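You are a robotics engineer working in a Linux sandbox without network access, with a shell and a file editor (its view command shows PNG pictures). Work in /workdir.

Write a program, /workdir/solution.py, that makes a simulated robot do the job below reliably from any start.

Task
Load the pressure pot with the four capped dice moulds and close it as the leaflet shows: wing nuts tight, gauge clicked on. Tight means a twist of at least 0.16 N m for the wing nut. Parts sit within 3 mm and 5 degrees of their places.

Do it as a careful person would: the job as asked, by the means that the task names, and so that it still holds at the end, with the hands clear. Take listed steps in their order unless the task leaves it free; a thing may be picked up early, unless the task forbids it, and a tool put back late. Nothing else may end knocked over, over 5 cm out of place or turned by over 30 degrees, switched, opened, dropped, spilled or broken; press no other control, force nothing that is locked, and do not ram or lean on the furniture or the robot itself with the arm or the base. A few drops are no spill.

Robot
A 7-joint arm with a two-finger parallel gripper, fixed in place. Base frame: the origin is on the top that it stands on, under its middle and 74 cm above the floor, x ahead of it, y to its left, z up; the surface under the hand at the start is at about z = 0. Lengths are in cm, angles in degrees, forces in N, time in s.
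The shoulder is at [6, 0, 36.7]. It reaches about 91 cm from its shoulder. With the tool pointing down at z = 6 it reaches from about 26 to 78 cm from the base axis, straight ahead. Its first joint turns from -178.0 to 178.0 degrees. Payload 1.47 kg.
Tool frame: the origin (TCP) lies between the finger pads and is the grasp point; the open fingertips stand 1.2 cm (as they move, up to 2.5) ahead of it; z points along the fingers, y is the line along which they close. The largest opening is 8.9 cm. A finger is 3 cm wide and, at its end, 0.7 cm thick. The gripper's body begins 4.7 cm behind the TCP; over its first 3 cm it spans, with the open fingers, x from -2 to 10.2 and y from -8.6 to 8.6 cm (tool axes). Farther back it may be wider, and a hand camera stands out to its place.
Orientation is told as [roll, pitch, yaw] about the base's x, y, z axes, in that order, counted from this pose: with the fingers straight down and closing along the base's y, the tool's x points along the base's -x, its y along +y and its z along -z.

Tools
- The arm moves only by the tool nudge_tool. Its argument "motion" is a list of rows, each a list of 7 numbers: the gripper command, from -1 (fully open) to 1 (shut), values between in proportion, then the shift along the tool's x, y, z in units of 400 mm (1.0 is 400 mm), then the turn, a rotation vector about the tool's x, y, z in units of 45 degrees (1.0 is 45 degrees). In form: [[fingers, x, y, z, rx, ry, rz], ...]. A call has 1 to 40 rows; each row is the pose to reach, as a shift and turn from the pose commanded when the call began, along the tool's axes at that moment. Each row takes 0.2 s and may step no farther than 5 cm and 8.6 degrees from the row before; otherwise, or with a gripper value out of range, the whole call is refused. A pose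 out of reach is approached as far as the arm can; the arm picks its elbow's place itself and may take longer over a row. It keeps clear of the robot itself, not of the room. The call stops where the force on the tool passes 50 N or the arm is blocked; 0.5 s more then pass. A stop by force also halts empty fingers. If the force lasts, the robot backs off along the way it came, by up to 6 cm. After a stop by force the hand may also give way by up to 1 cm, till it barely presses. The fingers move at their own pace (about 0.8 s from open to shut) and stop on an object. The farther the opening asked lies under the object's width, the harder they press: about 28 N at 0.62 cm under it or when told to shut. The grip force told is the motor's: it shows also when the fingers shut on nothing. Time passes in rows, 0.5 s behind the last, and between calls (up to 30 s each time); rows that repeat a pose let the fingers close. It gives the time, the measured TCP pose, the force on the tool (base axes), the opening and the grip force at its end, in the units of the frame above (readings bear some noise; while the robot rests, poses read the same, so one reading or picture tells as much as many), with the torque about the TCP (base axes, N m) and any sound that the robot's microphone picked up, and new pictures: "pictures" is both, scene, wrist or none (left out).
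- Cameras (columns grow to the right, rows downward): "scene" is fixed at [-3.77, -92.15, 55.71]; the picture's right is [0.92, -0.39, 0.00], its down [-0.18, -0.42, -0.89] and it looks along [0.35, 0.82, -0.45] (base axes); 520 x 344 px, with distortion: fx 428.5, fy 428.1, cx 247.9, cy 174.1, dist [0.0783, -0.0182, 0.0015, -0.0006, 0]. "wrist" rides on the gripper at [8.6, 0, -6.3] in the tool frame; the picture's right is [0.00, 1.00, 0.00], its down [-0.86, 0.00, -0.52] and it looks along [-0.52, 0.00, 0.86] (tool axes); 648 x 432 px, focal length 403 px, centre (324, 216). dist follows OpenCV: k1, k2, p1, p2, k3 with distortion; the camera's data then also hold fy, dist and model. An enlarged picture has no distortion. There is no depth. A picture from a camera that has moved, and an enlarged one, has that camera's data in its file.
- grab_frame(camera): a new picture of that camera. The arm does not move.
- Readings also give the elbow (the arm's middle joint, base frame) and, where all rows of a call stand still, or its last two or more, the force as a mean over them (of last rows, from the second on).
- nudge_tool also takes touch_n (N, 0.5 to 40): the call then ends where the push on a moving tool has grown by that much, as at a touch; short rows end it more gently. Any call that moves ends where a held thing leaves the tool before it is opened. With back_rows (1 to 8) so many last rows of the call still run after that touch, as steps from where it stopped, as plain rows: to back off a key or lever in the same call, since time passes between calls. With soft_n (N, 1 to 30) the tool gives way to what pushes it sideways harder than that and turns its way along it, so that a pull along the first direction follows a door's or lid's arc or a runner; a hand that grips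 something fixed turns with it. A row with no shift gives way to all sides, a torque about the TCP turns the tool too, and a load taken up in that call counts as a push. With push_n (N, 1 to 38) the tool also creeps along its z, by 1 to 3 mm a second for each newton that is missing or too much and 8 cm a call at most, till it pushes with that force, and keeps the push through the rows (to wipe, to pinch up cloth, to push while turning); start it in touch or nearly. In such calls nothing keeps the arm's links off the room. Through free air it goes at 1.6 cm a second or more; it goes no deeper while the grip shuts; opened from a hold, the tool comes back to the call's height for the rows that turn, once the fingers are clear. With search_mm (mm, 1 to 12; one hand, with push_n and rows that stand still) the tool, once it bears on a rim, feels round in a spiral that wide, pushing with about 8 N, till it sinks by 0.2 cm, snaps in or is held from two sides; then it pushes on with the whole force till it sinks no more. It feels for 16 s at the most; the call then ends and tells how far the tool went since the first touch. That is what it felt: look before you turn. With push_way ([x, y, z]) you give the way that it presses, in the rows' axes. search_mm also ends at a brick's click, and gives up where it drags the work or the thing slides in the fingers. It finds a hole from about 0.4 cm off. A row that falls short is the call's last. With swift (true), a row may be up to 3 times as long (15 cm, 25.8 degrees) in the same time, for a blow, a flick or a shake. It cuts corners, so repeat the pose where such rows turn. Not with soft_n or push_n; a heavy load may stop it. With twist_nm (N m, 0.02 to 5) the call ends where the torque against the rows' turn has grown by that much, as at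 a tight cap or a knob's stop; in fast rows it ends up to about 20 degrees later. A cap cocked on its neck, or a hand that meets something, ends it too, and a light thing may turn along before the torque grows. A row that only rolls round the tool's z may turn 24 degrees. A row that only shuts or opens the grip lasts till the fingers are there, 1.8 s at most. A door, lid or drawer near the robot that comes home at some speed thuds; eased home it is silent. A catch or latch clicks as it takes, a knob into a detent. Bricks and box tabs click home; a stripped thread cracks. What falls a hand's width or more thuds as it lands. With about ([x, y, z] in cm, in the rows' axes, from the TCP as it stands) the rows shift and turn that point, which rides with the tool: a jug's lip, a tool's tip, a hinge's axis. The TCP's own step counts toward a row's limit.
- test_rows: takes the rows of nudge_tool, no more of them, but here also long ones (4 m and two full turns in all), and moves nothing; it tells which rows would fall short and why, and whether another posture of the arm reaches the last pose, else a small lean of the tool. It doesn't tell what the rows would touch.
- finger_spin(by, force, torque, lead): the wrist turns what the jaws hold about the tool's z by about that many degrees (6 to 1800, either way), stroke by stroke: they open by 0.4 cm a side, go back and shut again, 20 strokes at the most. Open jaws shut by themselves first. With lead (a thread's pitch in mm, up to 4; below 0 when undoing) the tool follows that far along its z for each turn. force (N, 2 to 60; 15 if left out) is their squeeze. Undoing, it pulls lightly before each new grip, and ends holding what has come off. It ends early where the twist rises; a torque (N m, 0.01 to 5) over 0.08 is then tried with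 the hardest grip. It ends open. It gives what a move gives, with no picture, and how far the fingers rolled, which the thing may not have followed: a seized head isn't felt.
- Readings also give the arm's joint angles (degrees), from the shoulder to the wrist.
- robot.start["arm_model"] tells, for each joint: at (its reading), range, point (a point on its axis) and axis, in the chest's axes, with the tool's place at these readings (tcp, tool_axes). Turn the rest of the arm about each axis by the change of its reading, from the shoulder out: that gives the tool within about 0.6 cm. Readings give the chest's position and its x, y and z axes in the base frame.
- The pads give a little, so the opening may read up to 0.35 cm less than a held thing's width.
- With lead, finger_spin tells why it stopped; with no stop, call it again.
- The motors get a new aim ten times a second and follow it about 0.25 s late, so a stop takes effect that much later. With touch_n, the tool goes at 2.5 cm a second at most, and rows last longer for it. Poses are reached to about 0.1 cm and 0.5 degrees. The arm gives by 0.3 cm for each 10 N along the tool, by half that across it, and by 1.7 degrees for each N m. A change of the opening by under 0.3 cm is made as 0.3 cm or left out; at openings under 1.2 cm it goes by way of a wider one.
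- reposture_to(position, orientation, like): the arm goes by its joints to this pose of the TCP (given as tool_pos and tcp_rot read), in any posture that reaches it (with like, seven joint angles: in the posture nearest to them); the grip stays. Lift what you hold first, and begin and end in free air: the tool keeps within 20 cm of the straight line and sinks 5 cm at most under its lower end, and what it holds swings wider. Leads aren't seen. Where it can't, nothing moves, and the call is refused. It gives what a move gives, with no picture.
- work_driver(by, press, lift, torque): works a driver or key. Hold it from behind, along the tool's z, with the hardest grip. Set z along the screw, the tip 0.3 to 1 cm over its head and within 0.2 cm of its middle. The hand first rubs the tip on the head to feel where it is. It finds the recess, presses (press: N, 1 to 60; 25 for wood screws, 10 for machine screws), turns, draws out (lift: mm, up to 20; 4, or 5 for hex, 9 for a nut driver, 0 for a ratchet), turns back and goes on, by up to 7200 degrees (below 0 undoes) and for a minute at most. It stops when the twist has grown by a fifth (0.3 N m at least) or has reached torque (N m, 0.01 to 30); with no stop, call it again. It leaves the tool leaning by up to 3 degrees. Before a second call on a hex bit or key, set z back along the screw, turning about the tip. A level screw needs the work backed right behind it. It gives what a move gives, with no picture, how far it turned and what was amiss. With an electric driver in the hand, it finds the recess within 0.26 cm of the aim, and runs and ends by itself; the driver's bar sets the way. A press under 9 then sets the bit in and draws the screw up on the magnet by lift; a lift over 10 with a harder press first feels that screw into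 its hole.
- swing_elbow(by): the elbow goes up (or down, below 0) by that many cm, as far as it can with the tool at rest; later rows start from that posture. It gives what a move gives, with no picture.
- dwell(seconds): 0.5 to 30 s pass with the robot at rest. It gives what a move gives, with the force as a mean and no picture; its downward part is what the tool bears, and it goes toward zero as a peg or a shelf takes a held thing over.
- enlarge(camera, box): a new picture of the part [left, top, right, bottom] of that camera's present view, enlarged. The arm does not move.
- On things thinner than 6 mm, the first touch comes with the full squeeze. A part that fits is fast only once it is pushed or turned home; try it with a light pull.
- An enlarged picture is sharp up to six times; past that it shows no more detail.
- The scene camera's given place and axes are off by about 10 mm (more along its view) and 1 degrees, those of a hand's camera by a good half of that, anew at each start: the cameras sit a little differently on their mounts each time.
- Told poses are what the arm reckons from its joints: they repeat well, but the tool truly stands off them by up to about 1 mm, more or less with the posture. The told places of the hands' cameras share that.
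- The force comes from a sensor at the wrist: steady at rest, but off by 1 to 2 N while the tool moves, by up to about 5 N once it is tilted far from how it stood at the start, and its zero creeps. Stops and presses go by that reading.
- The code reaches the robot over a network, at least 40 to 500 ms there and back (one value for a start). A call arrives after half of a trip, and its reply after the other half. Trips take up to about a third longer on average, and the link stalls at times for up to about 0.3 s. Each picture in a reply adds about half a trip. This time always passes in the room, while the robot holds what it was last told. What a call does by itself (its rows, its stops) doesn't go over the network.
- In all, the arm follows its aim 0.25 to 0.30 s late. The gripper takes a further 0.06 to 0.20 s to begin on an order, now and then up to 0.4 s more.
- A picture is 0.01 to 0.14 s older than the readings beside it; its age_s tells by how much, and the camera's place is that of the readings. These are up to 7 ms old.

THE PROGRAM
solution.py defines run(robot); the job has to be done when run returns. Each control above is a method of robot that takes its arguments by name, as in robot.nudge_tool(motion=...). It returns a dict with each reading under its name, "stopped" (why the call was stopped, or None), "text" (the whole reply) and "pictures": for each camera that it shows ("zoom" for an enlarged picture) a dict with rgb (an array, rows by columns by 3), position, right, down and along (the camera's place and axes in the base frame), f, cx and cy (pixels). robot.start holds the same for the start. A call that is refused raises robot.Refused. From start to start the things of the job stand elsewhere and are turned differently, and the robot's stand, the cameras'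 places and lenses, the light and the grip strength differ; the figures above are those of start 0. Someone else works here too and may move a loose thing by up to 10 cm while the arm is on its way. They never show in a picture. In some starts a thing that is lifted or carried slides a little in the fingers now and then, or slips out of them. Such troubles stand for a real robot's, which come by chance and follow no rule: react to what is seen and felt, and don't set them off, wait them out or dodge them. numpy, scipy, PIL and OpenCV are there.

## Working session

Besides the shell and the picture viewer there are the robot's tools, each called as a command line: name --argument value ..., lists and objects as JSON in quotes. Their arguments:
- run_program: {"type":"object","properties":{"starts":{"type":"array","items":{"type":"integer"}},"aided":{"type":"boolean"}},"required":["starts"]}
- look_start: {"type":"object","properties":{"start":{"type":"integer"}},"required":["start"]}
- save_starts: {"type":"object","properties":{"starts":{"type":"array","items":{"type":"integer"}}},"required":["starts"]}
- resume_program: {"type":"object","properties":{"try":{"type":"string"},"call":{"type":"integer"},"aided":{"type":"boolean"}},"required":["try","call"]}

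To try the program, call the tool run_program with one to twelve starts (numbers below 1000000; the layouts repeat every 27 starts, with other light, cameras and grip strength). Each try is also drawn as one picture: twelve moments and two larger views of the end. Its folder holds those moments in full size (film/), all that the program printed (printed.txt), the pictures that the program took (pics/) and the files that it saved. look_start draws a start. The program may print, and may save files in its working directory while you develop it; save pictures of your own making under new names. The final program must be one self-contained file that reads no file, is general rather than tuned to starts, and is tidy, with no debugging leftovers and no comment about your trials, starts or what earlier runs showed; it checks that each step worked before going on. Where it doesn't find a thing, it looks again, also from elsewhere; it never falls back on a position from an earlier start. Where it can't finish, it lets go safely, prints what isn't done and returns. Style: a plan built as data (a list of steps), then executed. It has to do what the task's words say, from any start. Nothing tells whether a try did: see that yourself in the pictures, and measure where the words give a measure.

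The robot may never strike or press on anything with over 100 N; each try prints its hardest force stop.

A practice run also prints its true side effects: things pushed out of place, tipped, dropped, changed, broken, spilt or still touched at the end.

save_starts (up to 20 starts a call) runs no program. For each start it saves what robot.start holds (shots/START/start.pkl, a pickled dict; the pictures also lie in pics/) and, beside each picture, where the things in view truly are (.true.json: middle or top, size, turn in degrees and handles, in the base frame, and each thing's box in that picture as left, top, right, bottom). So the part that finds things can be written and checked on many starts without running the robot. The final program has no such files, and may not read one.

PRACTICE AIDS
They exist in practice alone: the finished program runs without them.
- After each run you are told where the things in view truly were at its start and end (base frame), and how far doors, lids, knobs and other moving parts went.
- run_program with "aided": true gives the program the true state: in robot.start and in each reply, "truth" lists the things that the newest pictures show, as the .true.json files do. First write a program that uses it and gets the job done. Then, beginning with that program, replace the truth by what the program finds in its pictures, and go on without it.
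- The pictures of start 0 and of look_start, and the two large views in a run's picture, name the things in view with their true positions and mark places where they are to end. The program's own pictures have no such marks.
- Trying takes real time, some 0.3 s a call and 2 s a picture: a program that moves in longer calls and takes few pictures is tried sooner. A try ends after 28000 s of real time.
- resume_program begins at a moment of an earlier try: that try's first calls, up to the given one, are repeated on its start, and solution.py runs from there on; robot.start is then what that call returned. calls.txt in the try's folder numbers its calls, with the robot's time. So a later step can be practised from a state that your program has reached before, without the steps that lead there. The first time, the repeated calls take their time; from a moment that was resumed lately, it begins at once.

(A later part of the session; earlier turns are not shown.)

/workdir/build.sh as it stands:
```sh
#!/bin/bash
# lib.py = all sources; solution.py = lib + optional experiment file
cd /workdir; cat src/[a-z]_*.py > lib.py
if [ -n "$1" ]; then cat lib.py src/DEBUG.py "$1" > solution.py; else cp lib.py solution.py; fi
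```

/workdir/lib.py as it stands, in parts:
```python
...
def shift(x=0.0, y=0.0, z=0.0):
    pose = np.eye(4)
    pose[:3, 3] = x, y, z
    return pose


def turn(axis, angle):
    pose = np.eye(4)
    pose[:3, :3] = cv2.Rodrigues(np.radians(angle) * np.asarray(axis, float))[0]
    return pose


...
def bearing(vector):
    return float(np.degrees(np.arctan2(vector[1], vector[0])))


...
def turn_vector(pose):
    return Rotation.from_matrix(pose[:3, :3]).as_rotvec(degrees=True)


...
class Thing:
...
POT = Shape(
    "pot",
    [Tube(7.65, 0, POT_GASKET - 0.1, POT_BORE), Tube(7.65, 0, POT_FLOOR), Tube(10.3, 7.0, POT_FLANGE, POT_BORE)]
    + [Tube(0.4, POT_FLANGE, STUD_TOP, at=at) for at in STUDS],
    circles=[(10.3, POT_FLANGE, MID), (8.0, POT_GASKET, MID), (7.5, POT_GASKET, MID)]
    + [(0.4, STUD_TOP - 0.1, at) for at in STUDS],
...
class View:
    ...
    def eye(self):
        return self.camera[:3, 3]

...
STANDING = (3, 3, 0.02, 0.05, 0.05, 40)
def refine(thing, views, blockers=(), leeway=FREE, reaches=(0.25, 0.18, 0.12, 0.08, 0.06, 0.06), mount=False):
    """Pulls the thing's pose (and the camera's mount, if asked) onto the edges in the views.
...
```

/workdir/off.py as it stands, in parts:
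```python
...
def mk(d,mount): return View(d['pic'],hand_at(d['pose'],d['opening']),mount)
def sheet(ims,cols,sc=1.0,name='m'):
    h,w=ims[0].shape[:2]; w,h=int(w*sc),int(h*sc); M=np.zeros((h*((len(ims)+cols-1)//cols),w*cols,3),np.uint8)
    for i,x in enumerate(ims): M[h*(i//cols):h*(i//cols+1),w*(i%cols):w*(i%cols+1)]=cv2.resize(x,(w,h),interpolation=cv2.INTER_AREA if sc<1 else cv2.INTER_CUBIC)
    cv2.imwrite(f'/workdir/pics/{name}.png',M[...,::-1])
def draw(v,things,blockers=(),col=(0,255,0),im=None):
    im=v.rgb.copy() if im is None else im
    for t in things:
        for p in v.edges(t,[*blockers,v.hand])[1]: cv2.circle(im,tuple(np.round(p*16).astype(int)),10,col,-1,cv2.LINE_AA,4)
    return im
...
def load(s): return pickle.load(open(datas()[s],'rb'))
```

```bash
cd /workdir && cat src/e_arm.py src/DEBUG.py x_collect.py off.py mont.py; ls runs | tail -30
```

```text
# ---------------------------------------------------------------- moving the arm

COLUMN = Thing(Shape("arm's column", [Tube(6.0, 10, 44, at=(6, 0))]), np.eye(4))


def strain(joints):
    """A cost for postures near the joints' ends, with the elbow low, or with the wrist or shoulder in line."""
    room = np.minimum(joints - LIMITS[:, 0], LIMITS[:, 1] - joints) * (1, 1, 1, 3, 1, 1, 0.7)
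    cost = (12 / (room + 2)).sum(1) + np.maximum(55 - forward(joints)[1][:, 0, 2], 0) / 25
    for bend, twist in ((5, 4), (1, 2)):
        cost += 0.6 * np.exp(-(joints[:, bend] / 12) ** 2) * np.sin(np.radians(joints[:, twist])) ** 4
    return cost + (np.abs(joints[:, 2]) > 115)


def link_clearance(joints, things):
    """For each row of joint angles, the least distance from the arm's links to the things."""
    _, balls, radii = forward(joints)
    gaps = [(thing.gap(balls) - radii).min(1) for thing in things]
    return np.min(gaps + [(COLUMN.gap(balls[:, 4:]) - radii[4:]).min(1) + 1], axis=0)


def chains(poses, things):
    """Ways to pass through poses that lie close together without changing posture: costs and joint angles."""
    costs = ways = None
    for pose in poses:
        joints = postures(pose)
        if len(joints):
            joints = joints[link_clearance(joints, things) > 0.3]
        if not len(joints):
            return np.zeros(0), np.zeros((0, len(poses), 7))
        if ways is None:
            costs, ways = strain(joints), joints[:, None]
        else:
            jump = np.abs(joints[:, None] - ways[:, -1]).max(2)
            through = costs + (jump / 30) ** 2
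            best = through.argmin(1)
            costs = strain(joints) + through.min(1)
            ways = np.concatenate([ways[best], joints[:, None]], 1)
    order = costs.argsort()
    order = order[np.abs(np.diff(ways[order], axis=1)).max(axis=(1, 2), initial=0) < 50]
    return costs[order] / len(poses), ways[order]


class Arm:
    """The robot's controls, in terms of poses."""

    def __init__(self, robot):
        self.robot = robot
        self.mount = np.eye(4)
        self.held = None
        self.asked = FULL_OPEN
        self.random = np.random.default_rng(0)
        self._read(robot.start)

    def _read(self, reply):
        self.reply = reply
        attitude = Rotation.from_euler("xyz", reply["tcp_rot"], degrees=True).as_matrix()
        self.pose = shift(*reply["tool_pos"])
        self.pose[:3, :3] = attitude @ DOWN[:3, :3]
        self.joints = np.array(reply["joint angles"], float)
        self.opening = reply["gripper_width"]
        self.force = np.array(reply["contact_force"], float)
        return reply

    def rows(self, goal, step=4.0, swing=8.0):
        change = inverse(self.pose) @ goal
        offset, angles = change[:3, 3], turn_vector(change)
        count = int(np.clip(np.ceil(max(np.linalg.norm(offset) / step, np.linalg.norm(angles) / swing)), 1, 36))
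        return [self.row(offset * k / count, angles * k / count) for k in range(1, count + 1)]

    def row(self, offset=(0, 0, 0), angles=(0, 0, 0)):
        fingers = np.clip(1 - 2 * self.asked / FULL_OPEN, -1, 1)
        return [float(value) for value in (fingers, *np.divide(offset, 40), *np.divide(angles, 45))]

    def run(self, rows, **options):
        return self._read(self.robot.nudge_tool(motion=rows, pictures="none", **options))

    def move(self, goal, step=4.0, **options):
        rows = self.rows(goal, step)
        return self.run(rows, **options)

    def settle(self, goal):
        """Moves to a pose close by and takes up what the arm falls short."""
        for _ in range(3):
            change = inverse(self.pose) @ goal
            if np.linalg.norm(change[:3, 3]) < 0.04 and np.linalg.norm(turn_vector(change)) < 0.3:
                break
            self.move(goal, 1.5)

    def can_move(self, *goals):
        return not self.robot.test_rows(motion=[self.rows(goal, 400, 720)[0] for goal in goals]).get("would fall short")

    def fingers(self, opening):
        self.asked = float(np.clip(opening, 0, FULL_OPEN))
        return self.run([self.row()] * 3)

    def view(self):
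        picture = self.robot.grab_frame(camera="wrist")["pictures"]["wrist"]
        return View(picture, hand_at(self.pose, self.opening), self.mount)

    def close_up(self, points, margin=0.8):
        """A view enlarged round some points."""
        frame = self.robot.start["pictures"]["wrist"]
        view = View(frame, None, self.mount)
        view.told = self.pose @ self.camera_in_hand()
        pixels = view.project(points)
        low, high = pixels.min(0), pixels.max(0)
        size = (high - low + 2 * margin * view.scale(np.mean(points, 0))) / view.size
        size = np.clip(size.max(), 1 / 5, 1) * view.size
        if size[0] > 0.85 * view.size[0]:
            return self.view()
        corner = ((low + high - size) / 2).clip(0, view.size - size)
        reply = self.robot.enlarge(camera="wrist", box=[int(value) for value in (*corner, *corner + size)])
        return View(reply["pictures"]["zoom"], hand_at(self.pose, self.opening), self.mount)

    @lru_cache
    def camera_in_hand(self):
        start = Arm(self.robot)
        return inverse(start.pose) @ View(self.robot.start["pictures"]["wrist"], None, self.mount).told

    def body(self):
        """Points on the hand and on what it holds, in the tool frame."""
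        points = hand_at(self.pose, max(self.opening, self.asked)).shape.skin[::3]
        return np.vstack([points, apply(self.held.pose, self.held.shape.skin)]) if self.held else points

    def _way_cost(self, stations, things, margin):
        """The cost of a way through joint space; endless if it comes too near anything."""
        legs = [np.linspace(a, b, 2 + int(np.abs(b - a).max() / 4)) for a, b in zip(stations, stations[1:])]
        joints = np.vstack(legs)
        poses, body = forward(joints)[0], self.body()
        ends = [stations[0], stations[-1]]
        if link_clearance(joints, things).min() < min(1.0, link_clearance(np.array(ends), things).min()) - 0.3:
            return np.inf
        gaps = [clearance(apply(pose, body), things + [COLUMN]) for pose in poses[[0, -1]]]
        for index in self.random.permutation(len(poses)):
            travel = np.linalg.norm(poses[[0, -1], :3, 3] - poses[index, :3, 3], axis=1)
            if clearance(apply(poses[index], body), things + [COLUMN]) < min(margin, *(gaps + 0.2 * travel - 0.3)):
                return np.inf
        cost = sum(np.abs(b - a).max() for a, b in zip(stations, stations[1:])) / 100
        if self.held:
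            cost += max(tilt_of(pose @ self.held.pose) for pose in poses) / 20 + poses[:, 2, 3].max() / 15
        return cost

    def plan_way(self, goal, things, margin=2.5):
        """Stations in joint space that lead to the goal clear of the things, or None."""
        ends = forward([self.joints, goal])[0]
        best, way = self._way_cost([self.joints, goal], things, margin), [goal]
        if best < np.inf and (not self.held or np.abs(goal - self.joints).max() < 30):
            return way
        options = []
        for height in (17, 22, 28, 36):
            stations = []
            for share in np.linspace(0, 1, 5):
                joints = self.joints + share * (goal - self.joints)
                pose = forward(joints)[0][0]
                if self.held:
                    lean = righting((pose @ self.held.pose)[:3, 2])
                    pose = placed(lean @ pose, pose[:3, 3])
                pose[2, 3] = max(height, ends[0, 2, 3] + share * (ends[1, 2, 3] - ends[0, 2, 3]))
                near = postures(pose)
                if len(near):
                    stations.append(near[np.argmin(np.linalg.norm(near - joints, axis=1) + 10 * strain(near))])
            options += [stations[1:-1], stations] + ([[stations[0], stations[-1]]] if stations else [])
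        for attempt in range(160):
            if attempt >= len(options) + 20 and best < np.inf:
                break
            if attempt < len(options):
                stations = options[attempt]
            else:
                shares = np.sort(self.random.uniform(0.1, 0.9, 1 + attempt % 2))
                stations = self.joints + np.outer(shares, goal - self.joints)
                stations += self.random.normal(0, 12 + attempt / 6, stations.shape) + (0, -8, 0, -8, 0, 0, 0)
                stations = list(stations.clip(LIMITS[:, 0] + 4, LIMITS[:, 1] - 4))
            cost = self._way_cost([self.joints, *stations, goal], things, margin) + 0.05 * len(stations)
            if cost < best:
                best, way = cost, [*stations, goal]
        return way if best < np.inf else None

    def travel(self, goal, things):
        """Goes to these joint angles through free air; says whether it got there."""
        way = self.plan_way(goal, things)
        if way is None:
            return False
        for station in way:
            count = int(np.ceil(np.abs(station - self.joints).max() / 70 + 1e-6))
            for joints in np.linspace(self.joints, station, count + 1)[1:]:
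                pose = forward(joints)[0][0]
                angles = Rotation.from_matrix(pose[:3, :3] @ DOWN[:3, :3].T).as_euler("xyz", degrees=True)
                try:
                    reply = self.robot.reposture_to(position=pose[:3, 3].tolist(), orientation=angles.tolist(),
                                                    like=joints.tolist())
                except self.robot.Refused:
                    return False
                if self._read(reply)["stopped"]:
                    return False
        return True

    def go(self, poses, things, then=None):
        """Travels to the first pose, in a posture from which it can go on straight through the others."""
        costs, ways = chains(poses, things)
        costs = costs + np.abs(ways[:, 0] - self.joints).max(1, initial=0) / 150
        if then is not None and len(then):
            costs = costs + np.abs(ways[:, :1] - then).max(2).min(1) / 100
        for _ in range(4):
            if not np.isfinite(costs).any():
                break
            joints = ways[costs.argmin(), 0]
            if self.travel(joints, things) and (len(poses) == 1 or self.can_move(*poses[1:])):
                return True
            costs[np.abs(ways[:, 0] - joints).max(1) < 20] = np.inf
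        return False

    def aim(self, point, distance, heading, lean):
        """The tool's pose in which the camera looks at a point, along a heading and leaning from straight down."""
        camera = self.camera_in_hand() @ self.mount
        attitude = turn(Z, heading) @ turn(Y, angle_between(camera[:3, 2], Z) - lean) @ DOWN
        return placed(attitude, point - attitude[:3, :3] @ (camera[:3, 3] + distance * camera[:3, 2]))


import pickle, time
_T0 = time.time()
def log(*a):
    print(f"[{time.time()-_T0:.0f}]", *[np.round(x, 2).tolist() if isinstance(x, np.ndarray) else round(x, 2) if isinstance(x, float) else x for x in a], flush=True)
def dump_view(v):
    return dict(rgb=v.rgb, told=v.told, focal=v.focal, centre=v.centre, hand=v.hand.pose, opening=[k/10 for k in range(90) if hand_shape(k/10) is v.hand.shape][:1])

def run(robot):
    arm = Arm(robot); out = dict(cal=[], survey=[], nuts=[], round=[])
    truth = {}
    def note(r):
        for t in r.get('truth', []): truth[(t['name'], tuple(np.round(t['centre'], 0)))] = t
    note(robot.start)
    def snap():
        r = robot.grab_frame(camera='wrist'); note(r)
        return dict(pic=r['pictures']['wrist'], pose=arm.pose.copy(), opening=arm.opening, joints=arm.joints.copy())
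    def zoom(c, rad):
        v = arm.close_up(np.array(c) + rad * np.vstack([np.eye(3), -np.eye(3)]))
        pic = dict(rgb=v.rgb, right=v.told[:3, 0], down=v.told[:3, 1], along=v.told[:3, 2], position=v.told[:3, 3], f=v.focal, cx=v.centre[0] + .5, cy=v.centre[1] + .5)
        return dict(pic=pic, pose=arm.pose.copy(), opening=arm.opening, joints=arm.joints.copy())
    high = [TABLE, STAND, Thing(Shape('low', [box((-100, 100), (-100, 100), (0, 27))]), np.eye(4))]
    for az in (-120, -80, -40, 0, 40, 80):
        P = apply(shift(6) @ turn(Z, az), (37, 0, 0))
        ok = arm.go([arm.aim(P, 58, az + 180, 8)], high)
        ok or log('survey', az, ok, arm.joints)
        if ok: out['survey'].append(snap())
    T = list(truth.values())
    pot = [t for t in T if t['name'] == 'pressure pot'][0]
    F = shift(*pot['centre'][:2]) @ turn(Z, pot['yaw'] + 90)
    room = [TABLE, STAND, Thing(Shape('back', [Hull([(x, y, z) for y in (-90, 90) for x, z in ((22, 0), (34, 28), (60, 28), (60, 0))]), box((42, 60), (-90, 90), (0, 120))]), F),
            Thing(POT, F @ shift(0, 0, 1)), Thing(Shape('low', [box((-100, 100), (-100, 100), (0, 6))]), np.eye(4))]
    C = np.array([*pot['centre'][:2], 8.6]); az = bearing(C - SHOULDER)
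    for h, d, lean in ((180, 30, 25), (100, 28, 35), (260, 28, 35), (130, 26, 10), (230, 26, 10), (180, 27, 50)):
        ok = arm.go([arm.aim(C, d, az + h, lean)], room); ok or log('cal', h, ok)
        if ok: out['cal'].append(snap())
    for t in T:
        if t['name'] == 'wing nut' or (t.get('tilt', 0) > 5):
            C = np.array(t['centre']); az = bearing(C - SHOULDER); got = []
            for pair in (((150, 20), (150, 45), (130, 60), (100, 20), (20, 20)), ((220, 40), (220, 60), (260, 40), (300, 40))):
                for h, lean in pair:
                    pose = arm.aim(C, 24, az + h, lean); eye = (pose @ arm.camera_in_hand())[:3, 3]
                    if STAND.hides(C + np.array([[0, 0, 1.2], [1.5, 1.5, 1], [-1.5, 1.5, 1]]), eye).any(): continue
                    if clearance(apply(pose, arm.body()), room) > 1 and arm.go([pose], room):
                        got.append(zoom(C, 3)); break
            len(got) == 2 or log(t['name'], t['centre'], len(got))
            out['nuts' if t['name'] == 'wing nut' else 'round'].append((t, got))
    out['truth'] = T
    pickle.dump(out, open('data.pkl', 'wb'))
import pickle,glob,sys,time
from lib import *
np.set_printoptions(precision=2,suppress=True,linewidth=220)
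def mk(d,mount): return View(d['pic'],hand_at(d['pose'],d['opening']),mount)
def sheet(ims,cols,sc=1.0,name='m'):
    h,w=ims[0].shape[:2]; w,h=int(w*sc),int(h*sc); M=np.zeros((h*((len(ims)+cols-1)//cols),w*cols,3),np.uint8)
    for i,x in enumerate(ims): M[h*(i//cols):h*(i//cols+1),w*(i%cols):w*(i%cols+1)]=cv2.resize(x,(w,h),interpolation=cv2.INTER_AREA if sc<1 else cv2.INTER_CUBIC)
    cv2.imwrite(f'/workdir/pics/{name}.png',M[...,::-1])
def draw(v,things,blockers=(),col=(0,255,0),im=None):
    im=v.rgb.copy() if im is None else im
    for t in things:
        for p in v.edges(t,[*blockers,v.hand])[1]: cv2.circle(im,tuple(np.round(p*16).astype(int)),10,col,-1,cv2.LINE_AA,4)
    return im
def datas():
    out={}
    for f in sorted(glob.glob('/workdir/runs/*/data.pkl')): out[int(f.split('start')[1].split('/')[0])]=f
    return out
def load(s): return pickle.load(open(datas()[s],'rb'))
import sys,glob
from PIL import Image
# usage: mont.py cols scale [r] files...
cols=int(sys.argv[1]); sc=float(sys.argv[2]); f=sys.argv[3:]
flip=f[0]=='r'
if flip: f=f[1:]
im=[Image.open(x).convert('RGB') for x in f]
w,h=int(max(i.size[0] for i in im)*sc),int(max(i.size[1] for i in im)*sc)
M=Image.new('RGB',(w*cols,h*((len(im)+cols-1)//cols)))
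for i,x in enumerate(im): M.paste(x.resize((int(x.size[0]*sc),int(x.size[1]*sc)),Image.LANCZOS),(w*(i%cols),h*(i//cols)))
if flip: M=M.rotate(180)
M.save('/workdir/pics/m.png')
002_start1
004_start0
005_start0
006_start0
007_start0
008_start0
009_start10
009_start11
009_start14
009_start15
009_start17
009_start2
009_start20
009_start23
009_start26
009_start4
009_start5
009_start8
```

View /workdir/start0/pics/000_scene.png

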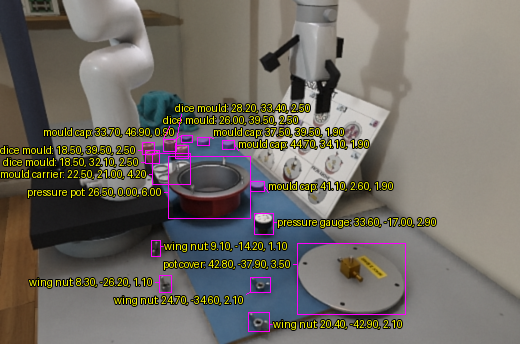

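```bash
cd /workdir && ./build.sh && cat > t1.py <<'E'
from off import *
d=load(0)
sheet([x['pic']['rgb'] for x in d['survey']],3,0.9)
for t in d['truth']: print({k:v for k,v in t.items() if k!='box'})
E
python3 t1.py
```

```text
{'name': 'mould carrier', 'centre': [22.5, 21.0, 4.2], 'size': [14.3, 14.3, 6.4], 'yaw': -90.0, 'tilt': 0, 'foot_top_z': [1.0, 7.4]}
{'name': 'dice mould', 'centre': [18.5, 39.5, 2.5], 'size': [4.0, 4.0, 3.0], 'yaw': 90.0, 'tilt': 0, 'foot_top_z': [1.0, 4.0]}
{'name': 'mould cap', 'centre': [37.5, 39.5, 1.9], 'size': [4.0, 4.0, 1.8], 'yaw': 90.0, 'tilt': 0, 'foot_top_z': [1.0, 2.8]}
{'name': 'dice mould', 'centre': [18.5, 32.1, 2.5], 'size': [4.0, 4.0, 3.0], 'yaw': 90.0, 'tilt': 0, 'foot_top_z': [1.0, 4.0]}
{'name': 'mould cap', 'centre': [33.7, 46.9, 0.9], 'size': [4.0, 4.0, 1.8], 'yaw': 66.0, 'tilt': 0, 'foot_top_z': [0.0, 1.8]}
{'name': 'dice mould', 'centre': [26.0, 39.5, 2.5], 'size': [4.0, 4.0, 3.0], 'yaw': 90.0, 'tilt': 0, 'foot_top_z': [1.0, 4.0]}
{'name': 'mould cap', 'centre': [44.7, 34.1, 1.9], 'size': [4.0, 4.0, 1.8], 'yaw': -40.0, 'tilt': 0, 'foot_top_z': [1.0, 2.8]}
{'name': 'dice mould', 'centre': [28.2, 33.4, 2.5], 'size': [4.0, 4.0, 3.0], 'yaw': 135.0, 'tilt': 0, 'foot_top_z': [1.0, 4.0]}
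{'name': 'mould cap', 'centre': [41.1, 2.6, 1.9], 'size': [4.0, 4.0, 1.8], 'yaw': -138.0, 'tilt': 0, 'foot_top_z': [1.0, 2.8]}
{'name': 'pot cover', 'centre': [42.8, -37.9, 3.5], 'size': [20.6, 20.6, 4.9], 'yaw': 91.0, 'tilt': 0, 'foot_top_z': [1.0, 5.9]}
{'name': 'wing nut', 'centre': [9.1, -14.2, 1.1], 'size': [4.0, 1.7, 2.2], 'yaw': 66.0, 'tilt': 0, 'foot_top_z': [0.0, 2.2]}
{'name': 'wing nut', 'centre': [24.7, -34.6, 2.1], 'size': [4.0, 1.7, 2.2], 'yaw': -49.0, 'tilt': 0, 'foot_top_z': [1.0, 3.2]}
{'name': 'wing nut', 'centre': [8.3, -26.2, 1.1], 'size': [4.0, 1.7, 2.2], 'yaw': 103.0, 'tilt': 0, 'foot_top_z': [0.0, 2.2]}
{'name': 'wing nut', 'centre': [20.4, -42.9, 2.1], 'size': [4.0, 1.7, 2.2], 'yaw': -58.0, 'tilt': 0, 'foot_top_z': [1.0, 3.2]}
{'name': 'pressure gauge', 'centre': [33.6, -17.0, 2.9], 'size': [4.4, 4.4, 3.8], 'yaw': 106.0, 'tilt': 0, 'foot_top_z': [1.0, 4.8]}
{'name': 'pressure pot', 'centre': [26.5, 0.0, 6.0], 'size': [20.6, 20.6, 9.9], 'yaw': -90.0, 'tilt': 0, 'foot_top_z': [1.0, 10.9]}
{'name': 'pot leaflet', 'centre': [59.4, 3.4, 13.3], 'size': [42.0, 19.3, 26.5], 'yaw': -89.0, 'tilt': 0, 'foot_top_z': [0.0, 26.5]}
```

View /workdir/pics/m.png

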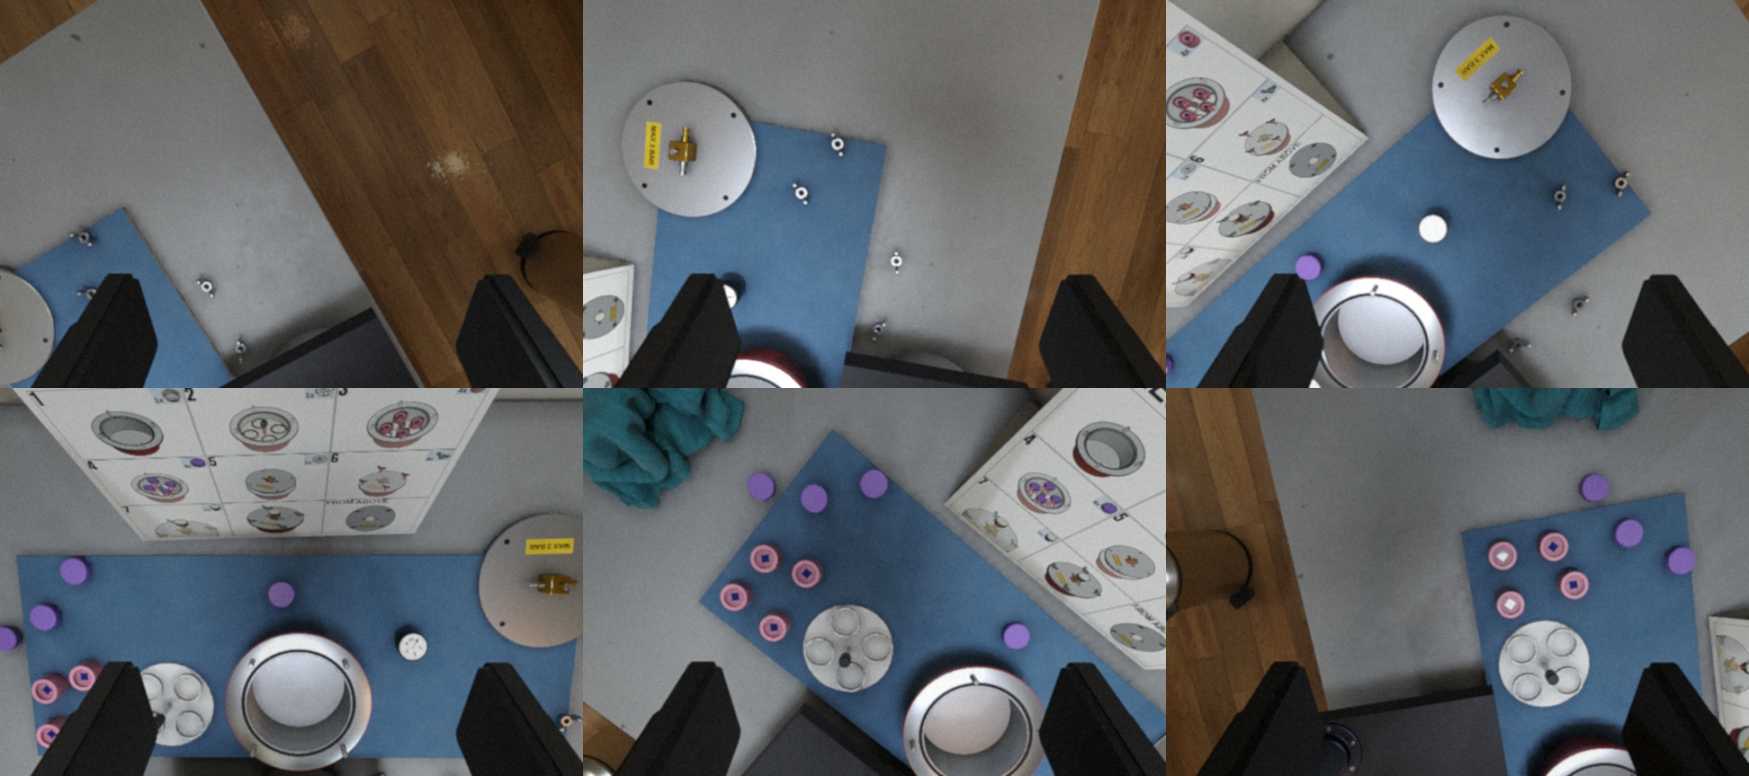

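```bash
cd /workdir && cat > t2.py <<'E'
from off import *
s=int(sys.argv[1])
d=load(s); mount=np.eye(4)
V=[mk(x,mount) for x in d['cal']]
pot=[t for t in d['truth'] if t['name']=='pressure pot'][0]
P=Thing(POT,shift(*pot['centre'][:2],1)@turn(Z,pot['yaw']))
t=time.time()
refine(P,V,leeway=STANDING,reaches=(.6,.5,.4,.3,.25,.2,.15,.1,.08,.06,.06),mount=True)
print(time.time()-t,P.score,P.pose[:3,3],bearing(P.pose[:3,0]),pot['centre'],pot['yaw'],mount[:3,3],turn_vector(mount))
sheet([draw(v,[P]) for v in V],3,1)
E
python3 t2.py 0
```

```text
0.6026849746704102 0.38736958746422456 [26.52  0.11  1.  ] -91.68856686305287 [26.5, 0.0, 6.0] -90.0 [ 0.08  0.39 -0.26] [ 0.51 -0.86 -0.73]
```

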